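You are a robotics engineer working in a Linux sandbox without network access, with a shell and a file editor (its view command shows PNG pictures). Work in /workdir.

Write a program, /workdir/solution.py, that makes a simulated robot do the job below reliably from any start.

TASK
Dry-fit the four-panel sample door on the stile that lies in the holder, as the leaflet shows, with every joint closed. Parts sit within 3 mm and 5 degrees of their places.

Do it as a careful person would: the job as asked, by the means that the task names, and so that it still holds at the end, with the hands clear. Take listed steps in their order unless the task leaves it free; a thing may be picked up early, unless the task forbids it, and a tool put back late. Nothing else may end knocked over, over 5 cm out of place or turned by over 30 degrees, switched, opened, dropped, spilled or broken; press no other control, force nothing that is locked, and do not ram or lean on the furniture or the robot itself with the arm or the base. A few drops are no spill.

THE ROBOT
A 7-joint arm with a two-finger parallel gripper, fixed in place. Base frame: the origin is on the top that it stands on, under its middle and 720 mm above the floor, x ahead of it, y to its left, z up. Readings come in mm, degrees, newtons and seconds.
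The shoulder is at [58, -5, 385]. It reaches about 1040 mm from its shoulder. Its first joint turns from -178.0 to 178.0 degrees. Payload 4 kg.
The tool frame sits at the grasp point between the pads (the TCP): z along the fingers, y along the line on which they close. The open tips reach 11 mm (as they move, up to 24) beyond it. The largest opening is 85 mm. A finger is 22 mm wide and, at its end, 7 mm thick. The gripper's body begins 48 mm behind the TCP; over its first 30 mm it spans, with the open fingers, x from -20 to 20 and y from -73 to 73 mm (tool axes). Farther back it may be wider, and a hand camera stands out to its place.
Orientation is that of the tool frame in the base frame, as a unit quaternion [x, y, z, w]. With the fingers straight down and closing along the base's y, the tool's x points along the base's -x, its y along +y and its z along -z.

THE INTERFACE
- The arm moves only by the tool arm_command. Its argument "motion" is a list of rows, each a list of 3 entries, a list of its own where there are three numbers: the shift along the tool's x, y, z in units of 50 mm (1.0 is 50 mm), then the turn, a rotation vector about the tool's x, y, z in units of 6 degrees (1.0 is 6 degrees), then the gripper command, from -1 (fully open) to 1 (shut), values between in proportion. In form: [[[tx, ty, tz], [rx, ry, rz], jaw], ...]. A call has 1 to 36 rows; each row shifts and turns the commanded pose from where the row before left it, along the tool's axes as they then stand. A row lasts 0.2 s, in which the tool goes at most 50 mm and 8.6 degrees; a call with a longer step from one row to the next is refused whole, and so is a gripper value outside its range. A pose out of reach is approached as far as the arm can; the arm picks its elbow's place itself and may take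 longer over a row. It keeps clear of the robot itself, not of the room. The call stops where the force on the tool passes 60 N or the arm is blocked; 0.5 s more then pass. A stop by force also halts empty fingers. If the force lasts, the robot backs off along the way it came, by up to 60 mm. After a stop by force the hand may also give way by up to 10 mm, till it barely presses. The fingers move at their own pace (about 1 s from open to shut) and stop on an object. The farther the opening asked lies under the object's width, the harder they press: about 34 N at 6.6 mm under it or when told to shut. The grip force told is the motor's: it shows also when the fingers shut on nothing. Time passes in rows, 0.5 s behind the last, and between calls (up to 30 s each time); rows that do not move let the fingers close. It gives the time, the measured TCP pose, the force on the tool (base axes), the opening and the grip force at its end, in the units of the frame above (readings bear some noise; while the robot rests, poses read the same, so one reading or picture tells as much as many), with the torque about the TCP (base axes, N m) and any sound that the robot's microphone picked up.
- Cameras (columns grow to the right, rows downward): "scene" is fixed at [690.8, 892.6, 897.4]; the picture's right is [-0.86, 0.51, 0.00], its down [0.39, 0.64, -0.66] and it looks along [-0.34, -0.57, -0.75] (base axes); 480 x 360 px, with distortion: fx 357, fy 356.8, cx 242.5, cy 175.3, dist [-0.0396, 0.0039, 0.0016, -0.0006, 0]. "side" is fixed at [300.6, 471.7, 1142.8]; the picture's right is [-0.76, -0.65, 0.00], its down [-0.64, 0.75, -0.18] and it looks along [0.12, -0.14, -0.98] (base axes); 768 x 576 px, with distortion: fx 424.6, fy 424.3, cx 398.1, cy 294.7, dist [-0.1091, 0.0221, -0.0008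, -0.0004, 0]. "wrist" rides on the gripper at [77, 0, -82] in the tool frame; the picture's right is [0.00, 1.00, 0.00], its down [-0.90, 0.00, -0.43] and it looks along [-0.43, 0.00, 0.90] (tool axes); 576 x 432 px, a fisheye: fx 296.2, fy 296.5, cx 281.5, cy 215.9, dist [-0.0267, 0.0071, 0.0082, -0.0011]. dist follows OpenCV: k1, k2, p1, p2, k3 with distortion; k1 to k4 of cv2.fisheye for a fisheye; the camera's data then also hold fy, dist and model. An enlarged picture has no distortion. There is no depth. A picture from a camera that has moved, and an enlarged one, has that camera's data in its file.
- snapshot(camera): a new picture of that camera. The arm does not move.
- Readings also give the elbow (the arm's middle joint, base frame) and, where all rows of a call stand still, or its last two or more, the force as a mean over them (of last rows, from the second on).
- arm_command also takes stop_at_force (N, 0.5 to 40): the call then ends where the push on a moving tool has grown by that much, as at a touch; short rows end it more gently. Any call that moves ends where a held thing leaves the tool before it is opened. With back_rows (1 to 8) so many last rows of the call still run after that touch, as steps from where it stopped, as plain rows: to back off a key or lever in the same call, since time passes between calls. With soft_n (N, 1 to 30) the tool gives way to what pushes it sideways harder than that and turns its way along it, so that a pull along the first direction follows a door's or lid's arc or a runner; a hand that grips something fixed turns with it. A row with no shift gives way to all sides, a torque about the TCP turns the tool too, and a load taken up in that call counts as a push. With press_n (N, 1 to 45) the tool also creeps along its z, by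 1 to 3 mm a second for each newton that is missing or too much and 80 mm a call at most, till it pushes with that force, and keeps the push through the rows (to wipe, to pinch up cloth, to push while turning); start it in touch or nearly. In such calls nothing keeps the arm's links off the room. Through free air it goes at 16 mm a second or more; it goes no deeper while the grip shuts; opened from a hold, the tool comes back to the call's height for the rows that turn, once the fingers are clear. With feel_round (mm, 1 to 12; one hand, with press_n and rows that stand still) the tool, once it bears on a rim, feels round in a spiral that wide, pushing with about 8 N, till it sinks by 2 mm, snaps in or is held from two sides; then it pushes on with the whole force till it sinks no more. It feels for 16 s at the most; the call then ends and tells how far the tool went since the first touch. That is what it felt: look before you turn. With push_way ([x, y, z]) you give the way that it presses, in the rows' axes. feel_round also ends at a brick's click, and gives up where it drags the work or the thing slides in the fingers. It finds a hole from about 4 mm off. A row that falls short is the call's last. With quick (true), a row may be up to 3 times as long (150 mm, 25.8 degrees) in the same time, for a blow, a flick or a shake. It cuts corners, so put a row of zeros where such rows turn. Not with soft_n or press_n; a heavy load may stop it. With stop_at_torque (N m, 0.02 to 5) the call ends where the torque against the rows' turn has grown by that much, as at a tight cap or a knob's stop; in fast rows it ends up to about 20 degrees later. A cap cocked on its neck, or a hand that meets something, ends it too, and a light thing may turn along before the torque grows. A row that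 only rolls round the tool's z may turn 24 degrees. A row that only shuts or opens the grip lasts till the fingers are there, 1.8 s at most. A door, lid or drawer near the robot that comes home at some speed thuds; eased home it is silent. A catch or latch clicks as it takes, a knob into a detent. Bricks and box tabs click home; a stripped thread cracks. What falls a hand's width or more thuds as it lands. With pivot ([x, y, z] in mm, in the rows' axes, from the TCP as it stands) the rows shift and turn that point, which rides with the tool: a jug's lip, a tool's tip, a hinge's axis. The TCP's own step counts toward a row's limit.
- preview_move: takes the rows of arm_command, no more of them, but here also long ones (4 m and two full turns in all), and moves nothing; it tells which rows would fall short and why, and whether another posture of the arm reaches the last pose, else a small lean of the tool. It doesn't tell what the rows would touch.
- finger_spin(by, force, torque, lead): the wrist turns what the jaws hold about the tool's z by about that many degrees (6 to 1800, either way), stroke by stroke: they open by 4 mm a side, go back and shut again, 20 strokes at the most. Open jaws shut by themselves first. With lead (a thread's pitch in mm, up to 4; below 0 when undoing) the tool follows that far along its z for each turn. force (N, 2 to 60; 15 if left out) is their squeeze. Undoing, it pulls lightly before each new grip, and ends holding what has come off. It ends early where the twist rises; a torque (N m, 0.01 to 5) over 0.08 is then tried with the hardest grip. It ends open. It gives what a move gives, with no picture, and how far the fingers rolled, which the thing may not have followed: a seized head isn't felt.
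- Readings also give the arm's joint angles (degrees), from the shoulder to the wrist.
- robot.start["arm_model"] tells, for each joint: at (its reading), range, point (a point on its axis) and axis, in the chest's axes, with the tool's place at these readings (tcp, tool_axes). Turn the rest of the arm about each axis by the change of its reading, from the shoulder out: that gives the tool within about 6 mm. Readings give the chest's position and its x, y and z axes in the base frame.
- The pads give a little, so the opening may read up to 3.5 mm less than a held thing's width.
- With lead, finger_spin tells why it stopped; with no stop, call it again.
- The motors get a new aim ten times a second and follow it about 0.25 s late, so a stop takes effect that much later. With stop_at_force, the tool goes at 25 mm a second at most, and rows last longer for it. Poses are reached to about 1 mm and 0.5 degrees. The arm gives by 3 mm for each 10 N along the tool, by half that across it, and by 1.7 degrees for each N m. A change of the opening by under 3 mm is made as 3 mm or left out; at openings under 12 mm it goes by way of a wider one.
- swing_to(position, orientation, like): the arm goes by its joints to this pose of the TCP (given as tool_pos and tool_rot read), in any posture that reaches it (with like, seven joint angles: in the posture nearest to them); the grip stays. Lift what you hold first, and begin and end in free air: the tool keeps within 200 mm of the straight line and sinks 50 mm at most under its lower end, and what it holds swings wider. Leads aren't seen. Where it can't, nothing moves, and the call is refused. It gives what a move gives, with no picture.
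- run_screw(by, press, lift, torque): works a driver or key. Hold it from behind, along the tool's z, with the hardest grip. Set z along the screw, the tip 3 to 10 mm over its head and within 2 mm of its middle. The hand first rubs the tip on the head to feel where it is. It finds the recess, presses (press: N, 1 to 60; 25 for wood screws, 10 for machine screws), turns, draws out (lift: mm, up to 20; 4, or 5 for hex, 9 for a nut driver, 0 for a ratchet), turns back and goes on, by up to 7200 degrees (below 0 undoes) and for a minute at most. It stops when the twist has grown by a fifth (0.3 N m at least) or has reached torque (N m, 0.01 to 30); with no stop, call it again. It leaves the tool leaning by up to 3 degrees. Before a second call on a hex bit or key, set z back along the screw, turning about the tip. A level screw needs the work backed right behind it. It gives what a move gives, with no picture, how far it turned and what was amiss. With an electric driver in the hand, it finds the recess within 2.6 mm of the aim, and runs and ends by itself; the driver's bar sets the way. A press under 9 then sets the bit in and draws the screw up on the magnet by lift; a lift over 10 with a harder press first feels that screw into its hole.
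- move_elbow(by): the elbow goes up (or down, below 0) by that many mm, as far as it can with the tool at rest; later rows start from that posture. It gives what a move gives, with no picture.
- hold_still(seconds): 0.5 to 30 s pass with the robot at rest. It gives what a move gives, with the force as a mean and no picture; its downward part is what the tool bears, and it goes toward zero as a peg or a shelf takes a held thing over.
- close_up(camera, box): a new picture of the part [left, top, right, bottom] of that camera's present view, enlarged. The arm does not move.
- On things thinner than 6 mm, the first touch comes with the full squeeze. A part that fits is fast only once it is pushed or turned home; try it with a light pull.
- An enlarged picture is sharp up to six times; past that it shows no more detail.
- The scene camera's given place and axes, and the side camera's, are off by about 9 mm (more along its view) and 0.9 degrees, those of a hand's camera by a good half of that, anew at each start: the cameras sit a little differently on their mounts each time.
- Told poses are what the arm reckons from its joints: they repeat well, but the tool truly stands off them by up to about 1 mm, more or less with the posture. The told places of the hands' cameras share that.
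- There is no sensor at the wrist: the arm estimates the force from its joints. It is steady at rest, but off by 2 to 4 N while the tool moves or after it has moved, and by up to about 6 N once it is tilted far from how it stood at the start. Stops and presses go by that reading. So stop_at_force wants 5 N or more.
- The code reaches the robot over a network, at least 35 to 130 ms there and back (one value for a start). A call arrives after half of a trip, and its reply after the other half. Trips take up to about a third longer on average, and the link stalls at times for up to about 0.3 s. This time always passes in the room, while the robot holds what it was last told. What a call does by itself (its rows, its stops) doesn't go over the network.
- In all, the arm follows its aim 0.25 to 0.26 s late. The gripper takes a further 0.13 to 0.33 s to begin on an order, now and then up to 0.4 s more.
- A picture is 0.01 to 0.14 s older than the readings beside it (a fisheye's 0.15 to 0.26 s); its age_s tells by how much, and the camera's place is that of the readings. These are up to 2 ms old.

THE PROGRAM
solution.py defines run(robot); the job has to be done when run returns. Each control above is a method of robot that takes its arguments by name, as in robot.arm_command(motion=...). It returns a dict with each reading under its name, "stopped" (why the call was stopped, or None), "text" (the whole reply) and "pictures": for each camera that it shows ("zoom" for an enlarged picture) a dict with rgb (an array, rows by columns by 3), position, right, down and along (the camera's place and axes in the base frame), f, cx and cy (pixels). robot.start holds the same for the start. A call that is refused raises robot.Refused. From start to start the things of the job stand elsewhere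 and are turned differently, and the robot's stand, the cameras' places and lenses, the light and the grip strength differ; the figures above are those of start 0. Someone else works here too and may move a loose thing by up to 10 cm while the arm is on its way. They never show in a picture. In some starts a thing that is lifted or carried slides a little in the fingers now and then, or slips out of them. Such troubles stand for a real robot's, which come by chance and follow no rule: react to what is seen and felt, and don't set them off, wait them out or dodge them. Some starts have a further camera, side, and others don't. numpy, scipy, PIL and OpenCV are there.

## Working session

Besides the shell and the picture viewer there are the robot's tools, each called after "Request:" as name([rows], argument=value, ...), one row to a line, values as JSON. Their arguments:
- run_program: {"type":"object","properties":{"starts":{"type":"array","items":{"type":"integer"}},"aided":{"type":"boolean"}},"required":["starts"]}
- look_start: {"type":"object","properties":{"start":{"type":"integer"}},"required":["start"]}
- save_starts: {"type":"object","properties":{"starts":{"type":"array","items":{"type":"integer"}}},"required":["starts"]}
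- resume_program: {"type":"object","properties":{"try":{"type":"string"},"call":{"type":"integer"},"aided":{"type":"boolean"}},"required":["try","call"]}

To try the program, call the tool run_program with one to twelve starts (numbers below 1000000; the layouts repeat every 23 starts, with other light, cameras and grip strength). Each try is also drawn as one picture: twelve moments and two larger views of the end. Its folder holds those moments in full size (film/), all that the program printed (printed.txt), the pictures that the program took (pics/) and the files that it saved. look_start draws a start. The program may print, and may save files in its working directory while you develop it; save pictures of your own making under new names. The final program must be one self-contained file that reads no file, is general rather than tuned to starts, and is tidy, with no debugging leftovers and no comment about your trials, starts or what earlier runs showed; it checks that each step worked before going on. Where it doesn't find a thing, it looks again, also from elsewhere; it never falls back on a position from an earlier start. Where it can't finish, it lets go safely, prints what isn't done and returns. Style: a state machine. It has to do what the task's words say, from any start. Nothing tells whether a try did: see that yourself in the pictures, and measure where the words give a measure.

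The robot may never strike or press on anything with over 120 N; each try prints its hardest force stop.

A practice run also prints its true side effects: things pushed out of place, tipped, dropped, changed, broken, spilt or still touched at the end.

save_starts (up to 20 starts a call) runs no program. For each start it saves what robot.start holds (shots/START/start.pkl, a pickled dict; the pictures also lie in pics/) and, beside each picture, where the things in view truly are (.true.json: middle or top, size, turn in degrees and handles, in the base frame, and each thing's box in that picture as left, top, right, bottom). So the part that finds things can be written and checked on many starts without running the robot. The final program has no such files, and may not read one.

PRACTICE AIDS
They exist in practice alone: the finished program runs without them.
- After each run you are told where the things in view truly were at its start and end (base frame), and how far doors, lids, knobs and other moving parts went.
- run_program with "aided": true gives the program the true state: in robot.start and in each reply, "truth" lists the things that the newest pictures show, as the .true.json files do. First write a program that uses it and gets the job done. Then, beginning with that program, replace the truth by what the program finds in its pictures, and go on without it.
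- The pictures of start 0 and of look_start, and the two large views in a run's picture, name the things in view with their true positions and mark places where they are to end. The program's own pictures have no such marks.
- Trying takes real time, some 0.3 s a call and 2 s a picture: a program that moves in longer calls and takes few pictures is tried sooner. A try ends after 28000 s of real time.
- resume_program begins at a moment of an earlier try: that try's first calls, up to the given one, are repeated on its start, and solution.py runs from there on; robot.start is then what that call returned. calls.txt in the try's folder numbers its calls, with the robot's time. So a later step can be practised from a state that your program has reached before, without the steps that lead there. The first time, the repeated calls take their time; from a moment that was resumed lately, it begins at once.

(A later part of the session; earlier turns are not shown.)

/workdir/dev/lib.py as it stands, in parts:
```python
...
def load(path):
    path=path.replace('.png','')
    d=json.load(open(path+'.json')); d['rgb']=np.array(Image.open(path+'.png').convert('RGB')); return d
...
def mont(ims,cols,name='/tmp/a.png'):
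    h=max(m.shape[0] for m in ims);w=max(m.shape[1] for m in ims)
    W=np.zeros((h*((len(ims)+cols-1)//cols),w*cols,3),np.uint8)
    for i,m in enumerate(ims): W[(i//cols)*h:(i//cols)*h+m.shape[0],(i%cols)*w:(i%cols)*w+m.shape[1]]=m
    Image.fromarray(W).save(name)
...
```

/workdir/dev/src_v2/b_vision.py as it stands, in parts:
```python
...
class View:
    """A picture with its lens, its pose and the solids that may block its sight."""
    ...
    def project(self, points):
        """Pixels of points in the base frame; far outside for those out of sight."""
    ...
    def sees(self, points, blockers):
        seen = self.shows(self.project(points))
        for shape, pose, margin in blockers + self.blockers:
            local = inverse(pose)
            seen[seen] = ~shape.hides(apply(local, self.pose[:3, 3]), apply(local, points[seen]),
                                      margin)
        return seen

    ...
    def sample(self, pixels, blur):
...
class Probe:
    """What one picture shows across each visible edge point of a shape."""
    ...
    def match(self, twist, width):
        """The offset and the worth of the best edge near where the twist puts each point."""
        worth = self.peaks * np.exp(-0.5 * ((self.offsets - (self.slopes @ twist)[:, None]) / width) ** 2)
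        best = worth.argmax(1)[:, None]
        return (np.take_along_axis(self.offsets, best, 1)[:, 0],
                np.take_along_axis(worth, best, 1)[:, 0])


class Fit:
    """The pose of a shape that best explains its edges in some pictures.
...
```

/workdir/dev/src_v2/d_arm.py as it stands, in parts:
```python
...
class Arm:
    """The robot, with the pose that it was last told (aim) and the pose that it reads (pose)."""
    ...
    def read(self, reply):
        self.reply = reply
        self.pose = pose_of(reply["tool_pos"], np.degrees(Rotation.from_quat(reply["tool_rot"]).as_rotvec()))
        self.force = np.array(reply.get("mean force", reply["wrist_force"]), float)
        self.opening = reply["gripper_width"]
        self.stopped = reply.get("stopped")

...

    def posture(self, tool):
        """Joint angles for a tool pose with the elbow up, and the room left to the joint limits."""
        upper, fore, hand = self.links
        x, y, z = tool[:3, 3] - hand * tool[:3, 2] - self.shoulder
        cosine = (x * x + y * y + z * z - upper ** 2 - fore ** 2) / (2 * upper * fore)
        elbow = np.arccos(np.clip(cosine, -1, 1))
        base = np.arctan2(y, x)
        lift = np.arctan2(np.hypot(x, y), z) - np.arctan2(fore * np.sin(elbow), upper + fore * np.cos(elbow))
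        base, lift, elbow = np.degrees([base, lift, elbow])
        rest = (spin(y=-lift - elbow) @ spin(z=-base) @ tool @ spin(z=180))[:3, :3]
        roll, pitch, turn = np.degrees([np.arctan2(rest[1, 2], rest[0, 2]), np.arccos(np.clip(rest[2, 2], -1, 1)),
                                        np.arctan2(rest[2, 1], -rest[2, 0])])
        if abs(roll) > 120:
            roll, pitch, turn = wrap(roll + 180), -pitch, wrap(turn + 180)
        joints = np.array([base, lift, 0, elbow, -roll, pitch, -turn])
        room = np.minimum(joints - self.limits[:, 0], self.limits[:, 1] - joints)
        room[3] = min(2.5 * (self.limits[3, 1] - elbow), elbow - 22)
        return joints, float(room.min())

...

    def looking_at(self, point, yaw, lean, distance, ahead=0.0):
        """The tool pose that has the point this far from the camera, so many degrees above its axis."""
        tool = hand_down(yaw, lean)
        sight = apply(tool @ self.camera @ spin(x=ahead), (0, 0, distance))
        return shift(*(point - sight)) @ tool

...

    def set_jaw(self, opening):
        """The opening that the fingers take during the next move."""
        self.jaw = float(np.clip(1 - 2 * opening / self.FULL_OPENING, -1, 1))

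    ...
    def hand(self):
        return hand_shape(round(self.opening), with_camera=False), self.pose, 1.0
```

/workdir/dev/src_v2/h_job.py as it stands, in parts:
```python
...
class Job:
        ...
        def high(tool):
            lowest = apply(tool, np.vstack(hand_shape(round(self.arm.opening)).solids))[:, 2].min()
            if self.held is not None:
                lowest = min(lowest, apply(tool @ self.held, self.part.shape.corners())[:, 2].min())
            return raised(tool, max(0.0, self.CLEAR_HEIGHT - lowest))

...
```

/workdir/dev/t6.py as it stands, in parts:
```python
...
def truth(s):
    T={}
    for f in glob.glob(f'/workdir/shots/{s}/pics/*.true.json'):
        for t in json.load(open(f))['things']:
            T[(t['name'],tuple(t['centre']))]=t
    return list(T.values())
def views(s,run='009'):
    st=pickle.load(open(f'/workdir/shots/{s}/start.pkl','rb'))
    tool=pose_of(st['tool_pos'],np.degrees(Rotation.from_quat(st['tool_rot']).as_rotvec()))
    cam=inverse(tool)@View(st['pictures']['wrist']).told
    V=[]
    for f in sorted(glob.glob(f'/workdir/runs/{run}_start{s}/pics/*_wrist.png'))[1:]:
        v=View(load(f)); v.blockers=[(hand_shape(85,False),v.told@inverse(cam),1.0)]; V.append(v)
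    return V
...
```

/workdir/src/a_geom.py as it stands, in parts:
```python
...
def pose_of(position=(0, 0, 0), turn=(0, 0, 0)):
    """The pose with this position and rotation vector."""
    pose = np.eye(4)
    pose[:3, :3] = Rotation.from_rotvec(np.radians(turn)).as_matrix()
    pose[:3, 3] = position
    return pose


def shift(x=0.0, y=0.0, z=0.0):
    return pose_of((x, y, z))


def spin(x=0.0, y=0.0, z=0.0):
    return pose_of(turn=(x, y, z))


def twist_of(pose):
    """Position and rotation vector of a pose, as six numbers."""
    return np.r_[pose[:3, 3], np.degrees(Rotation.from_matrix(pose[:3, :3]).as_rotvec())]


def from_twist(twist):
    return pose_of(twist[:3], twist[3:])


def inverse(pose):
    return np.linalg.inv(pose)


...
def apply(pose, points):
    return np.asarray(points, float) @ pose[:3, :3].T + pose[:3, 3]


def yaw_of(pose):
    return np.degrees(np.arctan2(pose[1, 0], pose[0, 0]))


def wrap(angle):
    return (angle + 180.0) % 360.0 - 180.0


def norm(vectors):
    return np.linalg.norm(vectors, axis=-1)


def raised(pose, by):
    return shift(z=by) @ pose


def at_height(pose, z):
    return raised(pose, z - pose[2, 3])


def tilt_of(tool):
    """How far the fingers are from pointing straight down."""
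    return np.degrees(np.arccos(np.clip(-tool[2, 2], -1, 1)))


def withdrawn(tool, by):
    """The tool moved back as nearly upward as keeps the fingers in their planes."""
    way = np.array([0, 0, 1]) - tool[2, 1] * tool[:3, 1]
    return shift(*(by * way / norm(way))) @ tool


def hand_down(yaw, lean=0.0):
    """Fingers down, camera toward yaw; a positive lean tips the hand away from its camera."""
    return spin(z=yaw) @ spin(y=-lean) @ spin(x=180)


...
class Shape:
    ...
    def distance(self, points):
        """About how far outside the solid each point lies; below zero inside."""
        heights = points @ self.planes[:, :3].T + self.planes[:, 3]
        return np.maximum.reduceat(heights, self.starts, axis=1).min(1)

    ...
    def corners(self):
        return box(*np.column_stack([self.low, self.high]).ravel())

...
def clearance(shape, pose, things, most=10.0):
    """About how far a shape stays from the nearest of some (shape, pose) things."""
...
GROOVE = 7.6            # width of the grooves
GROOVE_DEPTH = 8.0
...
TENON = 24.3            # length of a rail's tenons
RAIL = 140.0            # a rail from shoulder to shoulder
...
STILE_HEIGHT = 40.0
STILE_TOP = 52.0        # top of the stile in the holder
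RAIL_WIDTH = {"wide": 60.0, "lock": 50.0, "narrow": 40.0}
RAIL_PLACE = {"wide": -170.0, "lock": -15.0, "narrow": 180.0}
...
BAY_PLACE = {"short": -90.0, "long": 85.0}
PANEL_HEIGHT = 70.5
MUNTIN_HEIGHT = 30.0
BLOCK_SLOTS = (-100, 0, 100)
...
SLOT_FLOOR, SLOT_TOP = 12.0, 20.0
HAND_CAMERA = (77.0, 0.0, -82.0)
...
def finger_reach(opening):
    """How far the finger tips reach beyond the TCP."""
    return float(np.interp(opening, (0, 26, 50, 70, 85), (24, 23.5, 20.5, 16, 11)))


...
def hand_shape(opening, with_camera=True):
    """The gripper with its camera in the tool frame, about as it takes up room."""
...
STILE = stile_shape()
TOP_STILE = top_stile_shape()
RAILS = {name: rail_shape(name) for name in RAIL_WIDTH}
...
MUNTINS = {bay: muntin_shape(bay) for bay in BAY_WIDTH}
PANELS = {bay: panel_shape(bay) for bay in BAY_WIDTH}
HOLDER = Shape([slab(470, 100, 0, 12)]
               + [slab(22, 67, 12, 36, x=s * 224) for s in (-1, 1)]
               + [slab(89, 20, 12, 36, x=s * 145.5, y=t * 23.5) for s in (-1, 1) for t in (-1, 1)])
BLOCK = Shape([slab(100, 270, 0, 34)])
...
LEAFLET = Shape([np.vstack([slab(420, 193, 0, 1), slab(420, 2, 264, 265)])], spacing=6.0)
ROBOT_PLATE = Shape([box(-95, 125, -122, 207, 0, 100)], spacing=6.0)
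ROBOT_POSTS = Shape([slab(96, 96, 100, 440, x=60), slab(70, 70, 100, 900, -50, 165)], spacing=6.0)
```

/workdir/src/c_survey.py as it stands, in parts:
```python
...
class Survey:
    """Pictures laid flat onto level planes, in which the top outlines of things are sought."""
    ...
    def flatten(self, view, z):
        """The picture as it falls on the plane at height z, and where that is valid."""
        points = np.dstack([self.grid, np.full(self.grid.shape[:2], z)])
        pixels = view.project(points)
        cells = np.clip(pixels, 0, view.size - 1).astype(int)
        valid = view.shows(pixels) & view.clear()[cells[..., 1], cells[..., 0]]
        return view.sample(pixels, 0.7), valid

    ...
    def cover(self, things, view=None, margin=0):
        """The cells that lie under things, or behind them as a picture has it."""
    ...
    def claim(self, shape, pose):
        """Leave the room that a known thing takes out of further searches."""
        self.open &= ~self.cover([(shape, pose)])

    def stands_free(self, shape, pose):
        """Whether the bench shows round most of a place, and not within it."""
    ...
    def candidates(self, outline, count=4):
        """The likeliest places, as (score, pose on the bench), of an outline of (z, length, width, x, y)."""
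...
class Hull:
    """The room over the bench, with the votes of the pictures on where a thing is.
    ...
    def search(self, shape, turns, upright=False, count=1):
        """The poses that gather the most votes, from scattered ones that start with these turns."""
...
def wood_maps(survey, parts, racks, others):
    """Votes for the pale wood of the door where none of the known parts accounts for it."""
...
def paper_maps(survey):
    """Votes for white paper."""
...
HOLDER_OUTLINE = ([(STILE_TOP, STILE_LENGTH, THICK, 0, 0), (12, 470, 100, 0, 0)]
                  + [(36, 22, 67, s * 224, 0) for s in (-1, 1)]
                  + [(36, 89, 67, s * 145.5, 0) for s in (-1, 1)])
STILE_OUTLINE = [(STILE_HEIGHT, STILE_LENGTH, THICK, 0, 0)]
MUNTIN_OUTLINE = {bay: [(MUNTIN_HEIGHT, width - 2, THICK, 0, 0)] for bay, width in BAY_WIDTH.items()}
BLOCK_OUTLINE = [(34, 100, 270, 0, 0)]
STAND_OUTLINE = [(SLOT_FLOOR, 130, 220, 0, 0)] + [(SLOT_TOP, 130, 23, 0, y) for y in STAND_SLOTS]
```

```bash
cd /workdir && python3 - <<'EOF'
p='src/d_arm.py'; s=open(p).read()
a=s.index("    def posture(self, tool):"); b=s.index("    def looking_at(")
s=s[:a]+'''    def wrist(self, tool):
        return tool[:3, 3] - self.links[2] * tool[:3, 2]

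    def posture(self, tool):
        """Joint angles for a tool pose with the elbow up, and the room left to the joint limits."""
        upper, fore, _ = self.links
        x, y, z = self.wrist(tool) - self.shoulder
        cosine = (x * x + y * y + z * z - upper ** 2 - fore ** 2) / (2 * upper * fore)
        elbow = np.arccos(np.clip(cosine, -1, 1))
        base = np.arctan2(y, x)
        lift = np.arctan2(np.hypot(x, y), z) - np.arctan2(fore * np.sin(elbow), upper + fore * np.cos(elbow))
        base, lift, elbow = np.degrees([base, lift, elbow])
        rest = (spin(y=-lift - elbow) @ spin(z=-base) @ tool @ spin(z=180))[:3, :3]
        roll, pitch, turn = np.degrees([np.arctan2(rest[1, 2], rest[0, 2]), np.arccos(np.clip(rest[2, 2], -1, 1)),
                                        np.arctan2(rest[2, 1], -rest[2, 0])])
        joints = np.array([base, lift, 0, elbow, -roll, pitch, -turn])
        room = np.minimum(joints - self.limits[:, 0], self.limits[:, 1] - joints)
        return joints, min(*room[[1, 5, 6]], 110 - abs(base), 2.5 * (self.limits[3, 1] - elbow), elbow - 22,
                           110 - abs(roll), pitch - 12)

    def room(self, *tools):
        return min(self.posture(tool)[1] for tool in tools)

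    def forearm(self, tool):
        """Points along the forearm, from the wrist on."""
        base, lift, _, elbow = self.posture(tool)[0][:4]
        return self.wrist(tool) - np.outer((0, 70, 140, 210), (spin(z=base) @ spin(y=lift + elbow))[:3, 2])

    def bearing(self, point):
        return float(np.degrees(np.arctan2(*(np.asarray(point)[:2] - self.shoulder[:2])[::-1])))

    def way_to(self, goal, step, turn):
        """Poses from here to the goal, in which the hand keeps off the base and the wrist never winds up."""
        def describe(tool, roll):
            swing = np.cross((0, 0, -1), tool[:3, 2])
            swing *= tilt_of(tool) / max(norm(swing), 1e-9)
            wound = self.bearing(self.wrist(tool)) + roll
            return np.r_[tool[:3, 3], swing[:2], wound + wrap(yaw_of(spin(*-swing) @ tool) - wound)]

        def offsets(tool):
            return np.array([tool[:2, 3], self.wrist(tool)[:2]]) - self.shoulder[:2]

        start = describe(self.aim, self.reply["joint angles"][6])
        end = describe(goal, self.posture(goal)[0][6])
        nearest = np.min([norm(offsets(self.aim)), norm(offsets(goal)), (200, 260)], 0)
        count = int(np.ceil(max(norm((end - start)[:3]) / step, norm((end - start)[3:]) / turn, 1)))
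        poses = []
        for x, y, z, *swing, yaw in np.linspace(start, end, count + 1)[1:]:
            tool = shift(x, y, z) @ spin(*swing) @ hand_down(yaw)
            points = offsets(tool)
            outward = points[0] / norm(points[0])
            short = np.maximum(nearest ** 2 - norm(points) ** 2, 0)
            push = (np.sqrt((points @ outward) ** 2 + short) - np.abs(points @ outward)).max()
            poses.append(shift(*(push * outward)) @ tool)
        return poses

'''+s[b:]
s=s.replace('''    def set_jaw(self, opening):''','''    def unwind(self):
        """Take the usual posture, if the joints have strayed far from it."""
        joints, room = self.posture(self.aim)
        if room > 0 and np.abs(joints - self.reply["joint angles"]).max() > 100:
            self.read(self.robot.swing_to(position=self.aim[:3, 3].tolist(), like=joints.tolist(),
                                          orientation=Rotation.from_matrix(self.aim[:3, :3]).as_quat().tolist()))
            self.aim = self.pose

    def wait(self, seconds):
        self.read(self.robot.hold_still(seconds=seconds))

    def set_jaw(self, opening):''')
open(p,'w').write(s)
EOF
cat > src/e_bench.py <<'EOF'


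# ----------------------------------------------------------------------------
# The parts of the door and where things are on the bench
# ----------------------------------------------------------------------------

HALF_TURNS = [np.eye(4), spin(x=180), spin(z=180), spin(y=180)]
UPRIGHT, ON_END, ON_SIDE = np.eye(4), spin(y=90), spin(x=90)


@dataclasses.dataclass(eq=False)
class Grip:
    """The tool in a part's frame, and the part's axis and width between the fingers."""
    cost: float
    pose: np.ndarray
    axis: int
    width: float


@dataclasses.dataclass(eq=False)
class Place:
    """The seat, a slot or a spot: a level frame under a part, and the part's pose in that frame."""
    cost: float
    kind: str
    site: np.ndarray
    rest: np.ndarray

    @property
    def target(self):
        return self.site @ self.rest


class Part:
    """A piece of the door, with its seat in the frame of the stile in the holder."""

    def __init__(self, step, kind, size, shape, x, z):
        self.step, self.kind, self.size, self.shape = step, kind, size, shape
        self.name = f"{size} {kind} (step {step})"
        self.seat = shift(x, 0, z)
        self.tenoned = kind in ("rail", "stile")
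        self.twins = HALF_TURNS[:1 if kind == "stile" else 2 if size in ("wide", "narrow") else 4]
        self.gates = self.find_gates()
        self.pose = None        # in the base frame, while that is known
        self.held = None        # in the tool frame, while it is in the fingers
        self.astray = False     # it no longer stands as it was laid out
        self.fitted = False

    def find_gates(self):
        """The heights over its seat at which it has to find an opening."""
        if self.tenoned:
            return [TENON, TENON - GROOVE_DEPTH]
        shoulder = STILE_HEIGHT / 2 + RAIL - self.seat[2, 3] - self.shape.low[2]
        return [shoulder + TENON, shoulder] + [shoulder - GROOVE_DEPTH] * (self.kind == "muntin")

    def resting(self, turn):
        """Its pose over a level frame on which it rests, turned so."""
        return at_height(turn, -apply(turn, self.shape.corners())[:, 2].min())

    def fitting_grips(self):
        """Ways to hold it while it goes into the door."""
        if self.kind == "rail":
            return [Grip((lean + 28) / 5, shift(z=RAIL / 2 - 12) @ hand_down(side, lean), 0, RAIL_WIDTH[self.size])
                    for lean in (-28, -18, -8, 4) for side in (-90, 90)] + self.any_grips()
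        half, width = self.shape.high[0], 2 * self.shape.high[1]
        tips = self.shape.high[2] - {"panel": 32, "muntin": 21, "stile": 27}[self.kind]
        grips = []
        for lean, x in itertools.product((0, 10, 15, 20, 25, 30, -12), (0, 15, 24, 31, 38, 45)):
            if x <= (0 if self.kind == "stile" else half - 24):
                pose = shift(x, 0, tips) @ hand_down(0, lean) @ shift(z=-finger_reach(width))
                end_hidden = apply(pose, HAND_CAMERA)[0] < half + 8
                cost = abs(lean) / 8 + x / 20 + 3 * end_hidden
                grips += [Grip(cost, turn @ pose, 1, width) for turn in (UPRIGHT, spin(z=180))]
        return grips

    def any_grips(self):
        """Ways to hold it across either of its narrow sides, from square over it to straight at its end."""
        half, units = self.shape.high, np.eye(3)
        long = int(half.argmax())
        farthest = min(half[long] - 32, 48)
        grips = []
        for axis, side, end in itertools.product({0, 1, 2} - {long}, (1, -1), (1, -1)[:1 + (self.kind == "stile")]):
            deep, frame = 3 - long - axis, np.eye(4)
            frame[:3, :3] = np.column_stack([end * units[long], np.cross(side * units[deep], end * units[long]),
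                                             side * units[deep]])
            for lean, along, shallow in itertools.product((0, 15, 30, 45, 55, 62, 75, 90), (0, 0.5, 1), (0, 7)):
                over_bench = 2 + 11.5 * np.sin(np.radians(lean)) * (lean < 70) - half[deep]
                tips = max(half[deep] - 32, over_bench) + shallow
                if shallow and (tips > half[deep] - 6 or self.kind == "panel"):
                    continue
                for camera in (0, 180):
                    pose = (frame @ shift(along * farthest, 0, tips) @ spin(y=lean) @ hand_down(camera)
                            @ shift(z=-finger_reach(2 * half[axis])))
                    grips.append(Grip(10 + 2 * abs(along - lean / 62) + shallow / 2, pose, axis, 2 * half[axis]))
        return grips


def door_parts():
    """The parts in the order of the leaflet's steps."""
    floor = STILE_HEIGHT / 2 - GROOVE_DEPTH
    core = MUNTIN_HEIGHT - 2 * GROOVE_DEPTH
    parts = [Part(2, "rail", name, RAILS[name], x, (STILE_HEIGHT + RAIL) / 2) for name, x in RAIL_PLACE.items()]
    for step, kind, shapes, z in ((3, "panel", PANELS, floor + PANEL_HEIGHT / 2),
                                  (4, "muntin", MUNTINS, floor + PANEL_HEIGHT + core / 2),
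                                  (5, "panel", PANELS, floor + core + 1.5 * PANEL_HEIGHT)):
        parts += [Part(step, kind, bay, shapes[bay], x, z) for bay, x in BAY_PLACE.items()]
    return parts + [Part(6, "stile", "top", TOP_STILE, 0, STILE_HEIGHT + RAIL)]


class Bench:
    """What is known of the things on the bench."""

    ON_BENCH = (4, 4, 1.5, 0.2, 0.2, 2)

    def __init__(self):
        self.parts = door_parts()
        self.door = None
        self.fixtures = {ROBOT_PLATE: np.eye(4)}
        self.survey = None
        self.level = None       # the cells of the survey where a part could be put down

    def things(self, *without):
        """Shapes and poses of all that is known, without some parts or shapes."""
        known = list(self.fixtures.items())
        if self.door is not None:
            known += [(STILE, self.door), (HOLDER, at_height(self.door, 0))]
        known += [(p.shape, p.pose) for p in self.parts if p.pose is not None and p not in without]
        return [(shape, pose) for shape, pose in known if shape not in without]

    def near(self, point, *without, within=260):
        return [(shape, pose) for shape, pose in self.things(*without)
                if shape.distance(apply(inverse(pose), [point]))[0] < within]

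    def rails(self):
        return [part for part in self.parts if part.kind == "rail"]

    def loose(self):
        return [part for part in self.parts if not part.fitted]

    def laid_out(self, kind):
        return [part for part in self.loose() if part.kind == kind and not part.astray]

    # -- finding things as they are laid out

    def find_door(self, views, middle):
        """Find the stile in the holder, and which way round it lies."""
        for _, holder in Survey(views, middle, 400).candidates(HOLDER_OUTLINE, 3):
            fits = [Fit([view], STILE, raised(holder, STILE_TOP - STILE_HEIGHT / 2), (6, 6, 5, 0.5, 0.5, 1),
                        [(HOLDER, holder)]) for view in views]
            fits = [fit for fit in fits if fit.score > 0.85 and fit.count > 300]
            darker = sum(mortise_contrast(fit.views[0], fit.pose) for fit in fits)
            if abs(darker) > 20:
                x, y, _ = np.mean([fit.pose[:3, 3] for fit in fits], 0)
                self.door = shift(x, y, STILE_TOP - STILE_HEIGHT / 2) @ spin(z=yaw_of(holder) + 180 * (darker < 0))
                return True
        return False

    def find_loose_parts(self, views):
        """Find the parts that stand in their racks or on the bench; those that don't show have no pose."""
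        self.survey = survey = Survey(views, self.door[:3, 3], 700)
        survey.claim(HOLDER, at_height(self.door, 0))
        before = {part: part.pose for part in self.loose() if not part.astray}
        for part in before:
            part.pose = None
        turns = Rotation.from_euler("z", np.linspace(0, 180, 3000)[:, None], degrees=True)
        for pose in Hull(survey, paper_maps(survey), self.things(LEAFLET)).search(LEAFLET, turns, upright=True):
            self.fixtures[LEAFLET] = pose
        for kind, rack, outline, slots, floor in (("rail", BLOCK, BLOCK_OUTLINE, BLOCK_SLOTS, 34 - TENON),
                                                  ("panel", STAND, STAND_OUTLINE, STAND_SLOTS, SLOT_FLOOR)):
            places = [self.fixtures.pop(rack, None)] + [pose for _, pose in survey.candidates(outline, 3)]
            pose = self.best_place(rack, places, 0.55)
            if pose is not None:
                self.fixtures[rack] = pose
                self.share_out(self.laid_out(kind), [pose @ shift(0, y, floor) for y in slots])
        flat = self.laid_out("stile") + self.laid_out("muntin")[::-1]
        for part in flat:
            outline = STILE_OUTLINE if part.kind == "stile" else MUNTIN_OUTLINE[part.size]
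            places = [self.along_door(pose) @ part.resting(UPRIGHT) for _, pose in survey.candidates(outline, 12)
                      if survey.stands_free(part.shape, pose)]
            part.pose = self.best_place(part.shape, [before[part]] + places[:4], 0.75)
        self.level = survey.bare | survey.cover([(p.shape, p.pose) for p in flat if p.pose is not None], margin=4)

    def along_door(self, pose):
        """The pose, turned end for end if its x runs against that of the door."""
        return pose @ spin(z=180 * (pose[:3, 0] @ self.door[:3, 0] < 0))

    def best_place(self, shape, places, least):
        fits = [Fit(self.survey.views, shape, pose, self.ON_BENCH, self.near(pose[:3, 3]))
                for pose in places if pose is not None]
        best = max(fits, key=lambda fit: fit.score + fit.support[:2].min(), default=None)
        note("place", [(round(f.score, 2), f.support[:2].round(2)) for f in fits])
        if best is None or best.score < least:
            return None
        self.survey.claim(shape, best.pose)
        return best.pose

    def share_out(self, parts, slots):
        """Tell which of the parts stands in which slot of a rack."""
        if not parts:
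            return
        fits = {shape: [Fit(self.survey.views, shape, raised(slot, shape.high[2]), (1.5, 1.5, 1, 0.7, 0.7, 0.7),
                            self.near(slot[:3, 3])) for slot in slots] for shape in {part.shape for part in parts}}
        scores = np.array([[(fit.score + fit.support[0]) / 2 for fit in fits[part.shape]] for part in parts])
        note("slots", scores.round(2).tolist())
        for i, j in zip(*linear_sum_assignment(-scores)):
            if scores[i, j] > 0.55:
                parts[i].pose = fits[parts[i].shape][j].pose

    # -- finding a part that lies anyhow

    def guess_fallen(self, part, survey, count):
        """Poses of a part that would account for the wood that shows where none should."""
        racks = [(shape, pose) for shape, pose in self.things() if shape in (HOLDER, BLOCK, STAND)]
        others = [(shape, pose) for shape, pose in self.things() if shape in (LEAFLET, ROBOT_PLATE)]
        parts = self.things(part, HOLDER, *self.fixtures)
        maps = wood_maps(survey, parts, racks, others + [(ROBOT_POSTS, np.eye(4))])
        return Hull(survey, maps, self.things(part)).search(part.shape, Rotation.random(20000, 0), count=count)

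    def fit_fallen(self, part, views, guesses):
        """The best fit of a part from these guesses, with each of its sides up in turn."""
        long = np.eye(3)[part.shape.high.argmax()]
        rolls = {"panel": (0,), "muntin": (0, 90)}.get(part.kind, (0, 90, 180, 270)[:8 // max(len(part.twins), 2)])
        others = self.near(guesses[0][:3, 3], part)
        fits = [Fit(views, part.shape, guess @ spin(*(roll * long)), np.r_[4, 4, 4, 2.5 + 4 * long], others)
                for guess in guesses for roll in rolls]
        note("fallen", [(round(f.score, 2), f.count) for f in fits])
        best = max(fits, key=lambda fit: (fit.score - 0.5) * fit.count)
        return Fit(views, part.shape, best.pose, np.r_[2, 2, 2, 1 + long], others)

    # -- where a part can be put

    def seats(self, part):
        rest = part.resting(UPRIGHT)
        site = self.door @ part.seat @ inverse(rest)
        return [Place(0, "seat", site @ spin(z=yaw), rest) for yaw in (0, 180)[:1 + (len(part.twins) == 4)]]

    def parking_places(self, part):
        """Slots and spots in which the part would rest safely."""
        in_slots, on_spots = {"rail": ((), (ON_SIDE, ON_END)),
                              "panel": ((UPRIGHT, ON_END), (ON_SIDE,)),
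                              "muntin": ((ON_END,), (UPRIGHT, ON_SIDE)),
                              "stile": ((), (UPRIGHT, ON_END, ON_SIDE))}[part.kind]
        places = [Place(0, "slot", self.fixtures[STAND] @ shift(0, y, SLOT_FLOOR), part.resting(turn))
                  for turn in in_slots for y in STAND_SLOTS if STAND in self.fixtures]
        places = [place for place in places if clearance(part.shape, place.target, self.things(part, STAND)) > 5]
        for turn in on_spots:
            rest = part.resting(turn)
            places += [Place(cost, "spot", site, rest) for cost, site in self.free_spots(apply(rest, part.shape.high))]
        return [Place(place.cost, place.kind, place.site, part.resting(place.rest @ turn))
                for place in sorted(places, key=lambda place: place.cost) for turn in HALF_TURNS]

    def free_spots(self, corner):
        """(cost, level frame) of bare spots that hold a rectangle with this corner."""
        survey = self.survey
        taken = survey.cover([(p.shape, p.pose) for p in self.parts if p.pose is not None and p.held is None])
        room = survey.CELL * cv2.distanceTransform((self.level & ~taken).astype(np.uint8), cv2.DIST_L2, 5)
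        middles = survey.grid[::4, ::4][room[::4, ::4] > 20]
        outline = np.array(list(itertools.product(*[np.linspace(-1, 1, 9)] * 2, [0]))) * np.abs(corner)
        spots = []
        for yaw in yaw_of(self.door) + np.arange(0, 180, 30):
            cells = np.clip(survey.cells(middles[:, None] + apply(spin(z=yaw), outline)[:, :2]), 0, len(room) - 1)
            margins = room[cells[..., 1], cells[..., 0]].min(1)
            costs = np.where(margins > 10, np.abs(norm(middles) - 450) / 60 + np.maximum(45 - margins, 0) / 8, np.inf)
            for _ in range(4):
                if costs.min(initial=np.inf) < np.inf:
                    middle = middles[costs.argmin()]
                    spots.append((costs.min(), shift(*middle) @ spin(z=yaw)))
                    costs[norm(middles - middle) < 110] = np.inf
        return spots


def mortise_contrast(view, stile):
    """How much darker the groove is where only this way round would have mortises."""
    x = np.r_[np.linspace(-166, -152, 6), np.linspace(-28, -4, 10)]
    points = [apply(stile, np.column_stack([side * x, 0 * x, 0 * x + 12])) for side in (1, -1)]
    seen = view.sees(points[0], []) & view.sees(points[1], [])
    if not seen.any():
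        return 0.0
    mortise, groove = (view.sample(view.project(p[seen]), 0.7).mean() for p in points)
    return float(groove - mortise)


def groove_evidence(fit):
    """Above zero if a rail's groove shows on the side where its fit has it, below zero if on the other."""
    evidence = 0.0
    for view, (sign, pose) in itertools.product(fit.views, ((1, fit.pose), (-1, fit.pose @ spin(z=180)))):
        probe = Probe(view, fit.shape, pose, fit.others, 4)
        x, y, _ = np.abs(fit.shape.points[probe.index]).T
        in_groove = (y < GROOVE / 2 + 0.1) & (x > fit.shape.high[0] - GROOVE_DEPTH - 0.1)
        evidence += sign * (probe.match(np.zeros(6), 1.0)[1][in_groove] - 0.2).sum()
    note("groove", evidence)
    return evidence
EOF
cat > src/f_plan.py <<'EOF'


# ----------------------------------------------------------------------------
# Planning: a grip that takes a part to its seat, or to a place on the way there
# ----------------------------------------------------------------------------

@dataclasses.dataclass
class Plan:
    cost: float
    grip: Grip
    place: Place
    short: float = 0.0          # how far above the place the hand has to let go
    source: np.ndarray = None   # the pose of the part that the grip refers to
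    aside: float = 0.0          # how far off centre the open hand comes down


def opening_for(grip, aside=0.0):
    return min(grip.width + (24 if grip.width > 35 else 16) + 2 * abs(aside), Arm.FULL_OPENING)


class Planner:
    """Searches the grips of a part, and the places where it could be put down and taken anew."""

    MOST_TILT = 63.0
    MOST_STOPS = 3

    def __init__(self, arm, bench, part):
        self.arm, self.bench, self.part = arm, bench, part
        self.things = bench.things(part) + [(ROBOT_POSTS, np.eye(4))]
        self.onward = functools.cache(self.onward)
        self.route_from = functools.cache(self.route_from)

    @functools.cached_property
    def fitting_grips(self):
        return sorted(self.part.fitting_grips(), key=lambda grip: grip.cost)

    @functools.cached_property
    def all_grips(self):
        return sorted(self.part.any_grips(), key=lambda grip: grip.cost)

    @functools.cached_property
    def places(self):
        return self.bench.parking_places(self.part)

    def plan(self):
        """The first leg of the way with the fewest stops from where the part is to its seat."""
        routes = (self.route(self.part.pose, stops) for stops in range(self.MOST_STOPS + 1))
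        return next(filter(None, routes), None)

    def parking(self, grip):
        """Where to put the part down from the grip in which it is."""
        return next(filter(None, (self.onward(grip, stops) for stops in (1, 2))), None)

    def route(self, pose, stops):
        best = None
        for grip, twin in itertools.product(self.all_grips if stops else self.fitting_grips, self.part.twins):
            if best and grip.cost >= best.cost:
                break
            source = pose @ twin
            onward = self.within_reach(source @ grip.pose) and self.onward(grip, stops)
            if not onward or best and onward.cost >= best.cost:
                continue
            for aside in (0, 4, -4, 9, -9):
                cost = onward.cost + abs(aside) + self.hand_cost(source, grip, aside, least_gap=1)
                if cost < (best.cost if best else np.inf):
                    best = dataclasses.replace(onward, cost=cost, source=source, aside=aside)
                if cost < np.inf:
                    break
        return best

    def route_from(self, place, stops):
        return self.route(place.target, stops)

    def onward(self, grip, stops):
        """The best place for a part in this grip, if the seat is to come after so many stops."""
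        plans = self.stopovers(grip, stops) if stops else self.seatings(grip)
        return min(itertools.islice(plans, 4), key=lambda plan: plan.cost, default=None)

    def seatings(self, grip):
        for place in self.bench.seats(self.part):
            for short in range(0, 40, 3) if self.part.step in (3, 4) else (0,):
                cost = grip.cost + short + self.hand_cost(raised(place.target, short), grip)
                if cost < np.inf:
                    yield Plan(cost, grip, place, short)
                    break

    def stopovers(self, grip, stops):
        for place in self.places:
            rest = self.within_reach(place.target @ grip.pose) and self.route_from(place, stops - 1)
            cost = self.hand_cost(place.target, grip) if rest else np.inf
            if cost < np.inf:
                yield Plan(grip.cost + place.cost + cost + rest.cost, grip, place)

    def within_reach(self, tool):
        return (tilt_of(tool) < self.MOST_TILT and abs(tool[2, 1]) < 0.7
                and self.arm.room(tool, raised(tool, 70), at_height(tool, 330)) > 2)

    def hand_cost(self, pose, grip, aside=0.0, least_gap=3.0):
        """How tight it is for the hand at a part with this pose; infinite if it can't get there."""
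        tool = pose @ grip.pose @ shift(y=aside)
        if not self.within_reach(tool):
            return np.inf
        opened, shut = hand_shape(round(opening_for(grip, aside))), hand_shape(round(grip.width))
        if min(apply(tool, np.vstack(hand.solids))[:, 2].min() for hand in (opened, shut)) < 1:
            return np.inf
        forearm = self.arm.forearm(tool)
        if any(shape.distance(apply(inverse(place), forearm)).min() < 55 for shape, place in self.things):
            return np.inf
        gap = clearance(shut, tool, self.things, 5.0)
        for back in (0, 20, 55):
            if gap >= least_gap:
                gap = clearance(opened, withdrawn(tool, back), [(self.part.shape, pose)] + self.things, gap)
        if gap < least_gap:
            return np.inf
        return (1.5 * max(4 - gap, 0) + 0.4 * max(20 - self.arm.room(tool, raised(tool, 70)), 0)
                + (max(tilt_of(tool) - 30, 0) / 12) ** 2)
EOF
cat > dev/t16.py <<'EOF'
exec(open('/workdir/dev/t6.py').read().split("if __name__")[0])
def note(*a,**k): pass
class R: pass
def offline(s):
    r=R(); r.start=pickle.load(open(f'/workdir/shots/{s}/start.pkl','rb')); arm=Arm(r)
    V=views(s); T=truth(s); b=Bench()
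    d=[t for t in T if t['name']=='door stile' and t['tilt']==0][0]
    b.door=shift(*d['centre'])@spin(z=d['yaw'])
    t0=time.time(); b.find_loose_parts(V); 
    return arm,b,T,time.time()-t0
if __name__=='__main__':
  for s in map(int,sys.argv[1:]):
    arm,b,T,dt=offline(s)
    print(s,'survey %.1f s'%dt,'leaflet',twist_of(b.fixtures[LEAFLET]).round(),[(t['centre'],t['yaw']) for t in T if t['name']=='leaflet'])
    for part in sorted(b.parts,key=lambda p:(p.step,-p.seat[0,3] if p.kind=='rail' else 0)):
        if part.pose is None: print('   ',part.name,'missing'); part.fitted=True; part.pose=b.door@part.seat; continue
        t0=time.time(); P=Planner(arm,b,part); plan=P.route(part.pose,0)
        if plan is None: print('   ',part.name,'NO PLAN')
        else: print('   %-22s cost %5.1f grip %4.1f tilt %2.0f at %s aside %d short %2d  rooms %3.0f %3.0f  %.1f s'%(part.name,plan.cost,plan.grip.cost,tilt_of(plan.grip.pose),plan.grip.pose[:3,3].round(),plan.aside,plan.short,arm.room(plan.source@plan.grip.pose),arm.room(plan.place.target@plan.grip.pose),time.time()-t0))
        part.fitted=True; part.pose=b.door@part.seat
EOF
mv src/h_job.py src/h_job.txt; python3 dev/t16.py 0 1 2 3
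```

```text
0 survey 9.5 s leaflet [  8. 569.   0.   0.   0. 110.] []
   narrow rail (step 2)   cost   2.0 grip  2.0 tilt 18 at [ 0.  0. 58.] aside 0 short  0  rooms  32  49  0.1 s
   lock rail (step 2)     cost   0.0 grip  0.0 tilt 28 at [ 0.  0. 58.] aside 0 short  0  rooms  48  46  0.1 s
   wide rail (step 2)     cost   0.0 grip  0.0 tilt 28 at [ 0.  0. 58.] aside 0 short  0  rooms  32  41  0.1 s
   short panel (step 3)   cost  33.1 grip  3.1 tilt 15 at [18.  0. 26.] aside 0 short 27  rooms  25  11  0.8 s
   long panel (step 3)    cost  14.6 grip  9.0 tilt 30 at [33.  0. 24.] aside 0 short  0  rooms  16   9  1.9 s
   short muntin (step 4)  cost   4.3 grip  3.1 tilt 15 at [18.  0. 17.] aside 0 short  0  rooms  22  17  0.6 s
   long muntin (step 4)   cost   7.9 grip  2.2 tilt  0 at [45.  0. 18.] aside 0 short  0  rooms   6  23  1.6 s
   short panel (step 5)   cost   1.5 grip  1.5 tilt 12 at [ 5.  0. 26.] aside 0 short  0  rooms  25  27  0.1 s
   long panel (step 5)    cost   0.8 grip  0.8 tilt  0 at [15.  0. 27.] aside 0 short  0  rooms  34  28  0.0 s
   top stile (step 6)     cost   4.5 grip  4.5 tilt 12 at [ 5.  0. 16.] aside 0 short  0  rooms  21  41  0.1 s
1 survey 9.1 s leaflet [-116.  572.    0.    0.    0.   37.] [([-27.0, 541.0, 133.0], 93.0)]
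   narrow rail (step 2)   cost   2.0 grip  2.0 tilt 18 at [ 0.  0. 58.] aside 0 short  0  rooms  24  49  0.0 s
   lock rail (step 2)     cost   0.0 grip  0.0 tilt 28 at [ 0.  0. 58.] aside 0 short  0  rooms  46  46  0.0 s
   wide rail (step 2)     cost   4.0 grip  0.0 tilt 28 at [ 0.  0. 58.] aside 0 short  0  rooms  10  41  0.0 s
   short panel (step 3)   cost  26.6 grip  3.4 tilt 15 at [25.  0. 26.] aside 0 short 21  rooms  27  11  1.2 s
   long panel (step 3)    cost  17.4 grip  9.0 tilt 30 at [33.  0. 24.] aside 0 short  0  rooms  10   9  2.2 s
    short muntin (step 4) missing
    long muntin (step 4) missing
   short panel (step 5)   cost   6.5 grip  5.5 tilt 20 at [-8.  0. 26.] aside 0 short  0  rooms  26  18  0.1 s
   long panel (step 5)    cost   1.5 grip  1.5 tilt 12 at [ 5.  0. 26.] aside 0 short  0  rooms  33  43  0.0 s
   top stile (step 6)     cost   4.5 grip  4.5 tilt 12 at [ 5.  0. 16.] aside 0 short  0  rooms  21  41  0.1 s
2 survey 9.5 s leaflet [360. 435.   0.   0.   0.  -5.] []
    narrow rail (step 2) missing
    lock rail (step 2) missing
    wide rail (step 2) missing
   short panel (step 3)   cost  38.5 grip  3.1 tilt 15 at [18.  0. 26.] aside 0 short 27  rooms  28   1  0.7 s
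   long panel (step 3)    cost  14.9 grip  8.0 tilt 25 at [28.  0. 25.] aside 0 short  3  rooms  26  10  2.0 s
   short muntin (step 4)  cost   9.9 grip  3.1 tilt 15 at [18.  0. 17.] aside 0 short  0  rooms  28   3  1.3 s
   long muntin (step 4)   cost   8.3 grip  2.7 tilt 12 at [-29.   0.  17.] aside 0 short  0  rooms   6  23  1.5 s
   short panel (step 5)   cost   3.9 grip  2.7 tilt 12 at [-29.   0.  26.] aside 0 short  0  rooms  42  17  0.4 s
   long panel (step 5)    cost   1.5 grip  1.5 tilt 12 at [ 5.  0. 26.] aside 0 short  0  rooms  42  30  0.1 s
   top stile (step 6)     cost   9.2 grip  5.5 tilt 20 at [ 8. -0. 15.] aside 0 short  0  rooms  11  25  0.1 s
3 survey 11.1 s leaflet [-38. 611.   0.   0.   0.  46.] []
   narrow rail (step 2)   cost   2.0 grip  2.0 tilt 18 at [ 0.  0. 58.] aside 0 short  0  rooms  30  49  0.1 s
   lock rail (step 2)     cost   0.0 grip  0.0 tilt 28 at [ 0.  0. 58.] aside 0 short  0  rooms  52  46  0.0 s
   wide rail (step 2)     cost   0.0 grip  0.0 tilt 28 at [ 0.  0. 58.] aside 0 short  0  rooms  23  41  0.0 s
   short panel (step 3)   cost  33.1 grip  3.1 tilt 15 at [18.  0. 26.] aside 0 short 27  rooms  24  11  0.9 s
   long panel (step 3)    cost  19.8 grip  9.0 tilt 30 at [33.  0. 24.] aside 0 short  0  rooms   4   9  2.6 s
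   short muntin (step 4)  cost   4.3 grip  3.1 tilt 15 at [18.  0. 17.] aside 0 short  0  rooms  26  17  0.8 s
   long muntin (step 4)   cost   5.0 grip  2.7 tilt 12 at [-29.   0.  17.] aside 0 short  0  rooms  14  38  0.7 s
   short panel (step 5)   cost   1.5 grip  1.5 tilt 12 at [ 5.  0. 26.] aside 0 short  0  rooms  23  27  0.1 s
   long panel (step 5)    cost   0.8 grip  0.8 tilt  0 at [15.  0. 27.] aside 0 short  0  rooms  27  28  0.0 s
   top stile (step 6)     cost  14.2 grip  4.5 tilt 12 at [ 5.  0. 16.] aside 9 short  0  rooms  18  41  0.1 s
```

```bash
cd /workdir && cat > dev/t17.py <<'EOF'
exec(open('/workdir/dev/t16.py').read().split("if __name__")[0])
import re
def run_views(run):
    txt=open(f'/workdir/runs/{run}/printed.txt').read()
    m=re.search(r'mount \[(.*?)\] door \[(.*?)\]',txt); M=from_twist(np.array(m[1].split(),float)); D=from_twist(np.array(m[2].split(),float))
    s=int(run.split('start')[1])
    st=pickle.load(open(f'/workdir/shots/{s}/start.pkl','rb'))
    tool=pose_of(st['tool_pos'],np.degrees(Rotation.from_quat(st['tool_rot']).as_rotvec()))
    cam=inverse(tool)@View(st['pictures']['wrist']).told
    V=[]
    ns=[int(l.split()[0]) for l in open(f'/workdir/runs/{run}/calls.txt') if 'snapshot' in l][2:7]
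    for n in ns:
        v=View(load(f'/workdir/runs/{run}/pics/{n:03d}_wrist'),M); v.blockers=[(hand_shape(85,False),v.told@inverse(cam),1.0)]; V.append(v)
    return V,D
if __name__=='__main__':
  ims=[]
  for run in ('016_start1','017_start2','017_start4'):
    V,D=run_views(run); S=Survey(V,D[:3,3],700)
    for v,m in zip(V,paper_maps(S)):
        f,valid=S.flatten(v,0); f=f.astype(np.uint8); f[m>0]=(255,0,0); f[~valid]//=3; ims.append(cv2.resize(f,None,fx=.75,fy=.75))
  mont(ims,5)
EOF
python3 dev/t17.py
```

```text
Traceback (most recent call last):
  File "/workdir/dev/t17.py", line 1, in <module>
    exec(open('/workdir/dev/t16.py').read().split("if __name__")[0])
    ~~~~^^^^^^^^^^^^^^^^^^^^^^^^^^^^^^^^^^^^^^^^^^^^^^^^^^^^^^^^^^^^
  File "<string>", line 1
    exec(open('/workdir/dev/t6.py').read().split("
                                                 ^
SyntaxError: unterminated string literal (detected at line 1)
```

View /tmp/a.png

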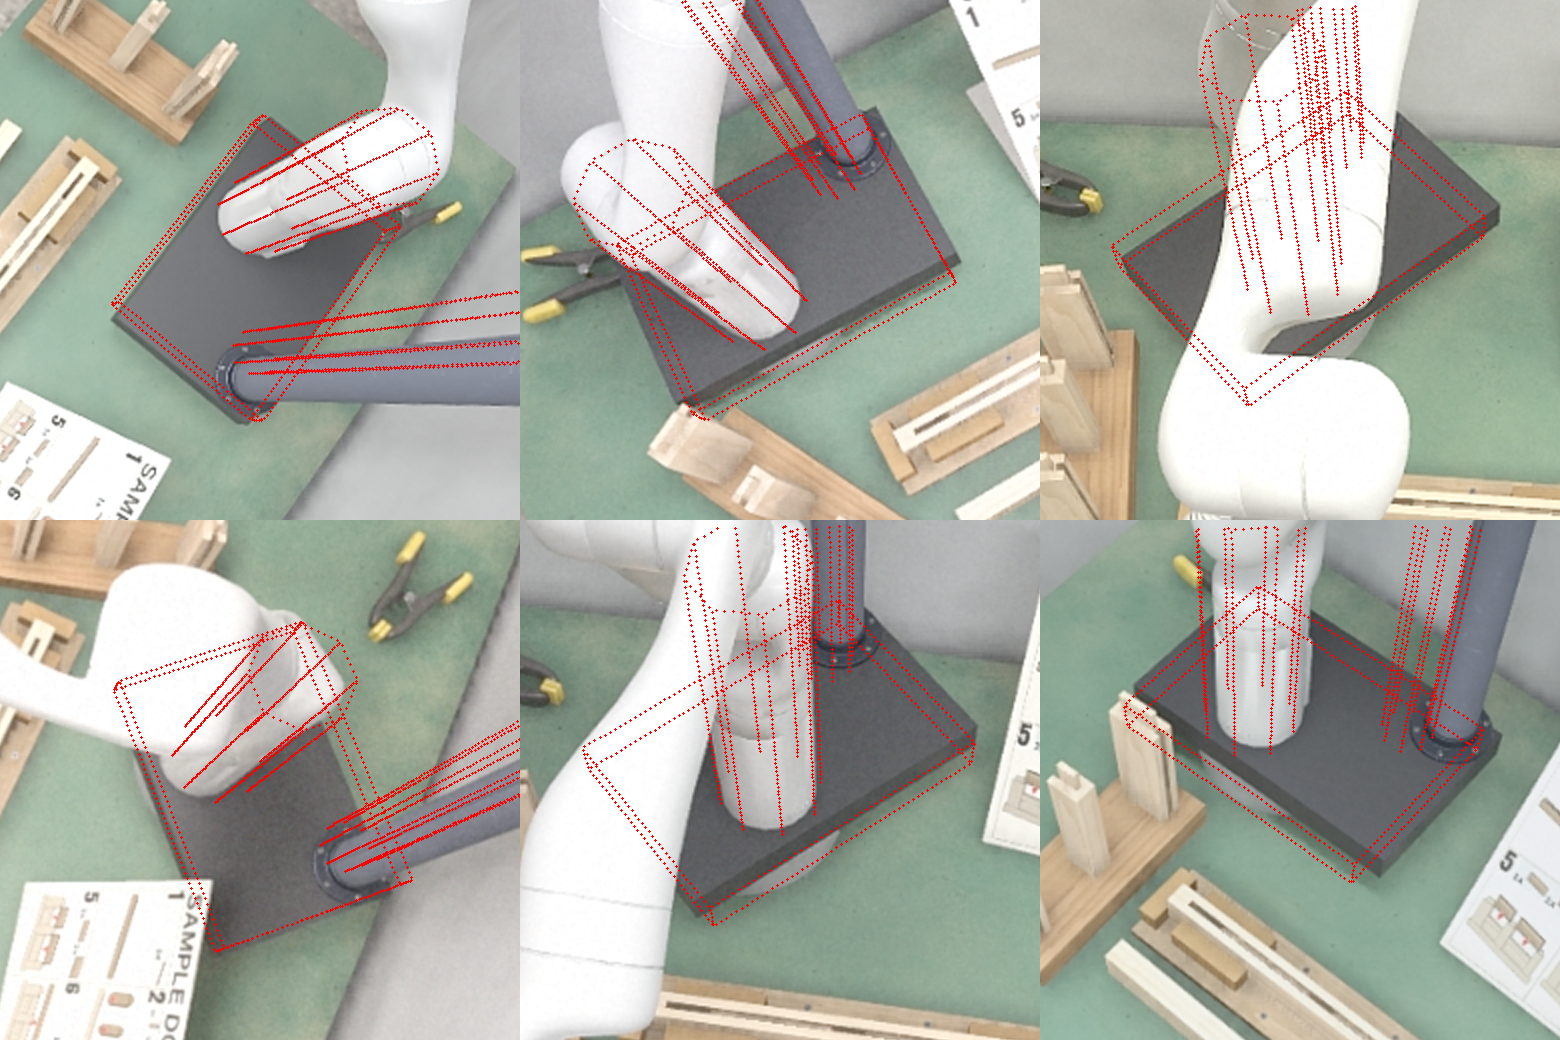

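```bash
cd /workdir && python3 - <<'EOF'
a=open('dev/t6.py').read().split("if __name__")[0]
b=open('dev/t16.py').read().split("\nif __name__")[0].split("\n",1)[1]
c=open('dev/t17.py').read().split("\nif __name__")[0].split("\n",1)[1]
open('dev/off.py','w').write(a+b+"\n"+c+"\n")
for f in ('t16','t17'):
    s=open(f'dev/{f}.py').read().split("\nif __name__")[1]
    open(f'dev/{f}.py','w').write("exec(open('/workdir/dev/off.py').read())\nif __name__"+s)
EOF
python3 dev/t17.py
```

```text
Traceback (most recent call last):
  File "/workdir/dev/t17.py", line 5, in <module>
    V,D=run_views(run); S=Survey(V,D[:3,3],700)
        ~~~~~~~~~^^^^^
  File "<string>", line 36, in run_views
  File "<string>", line 8, in load
FileNotFoundError: [Errno 2] No such file or directory: '/workdir/runs/016_start1/pics/019_wrist.json'
```

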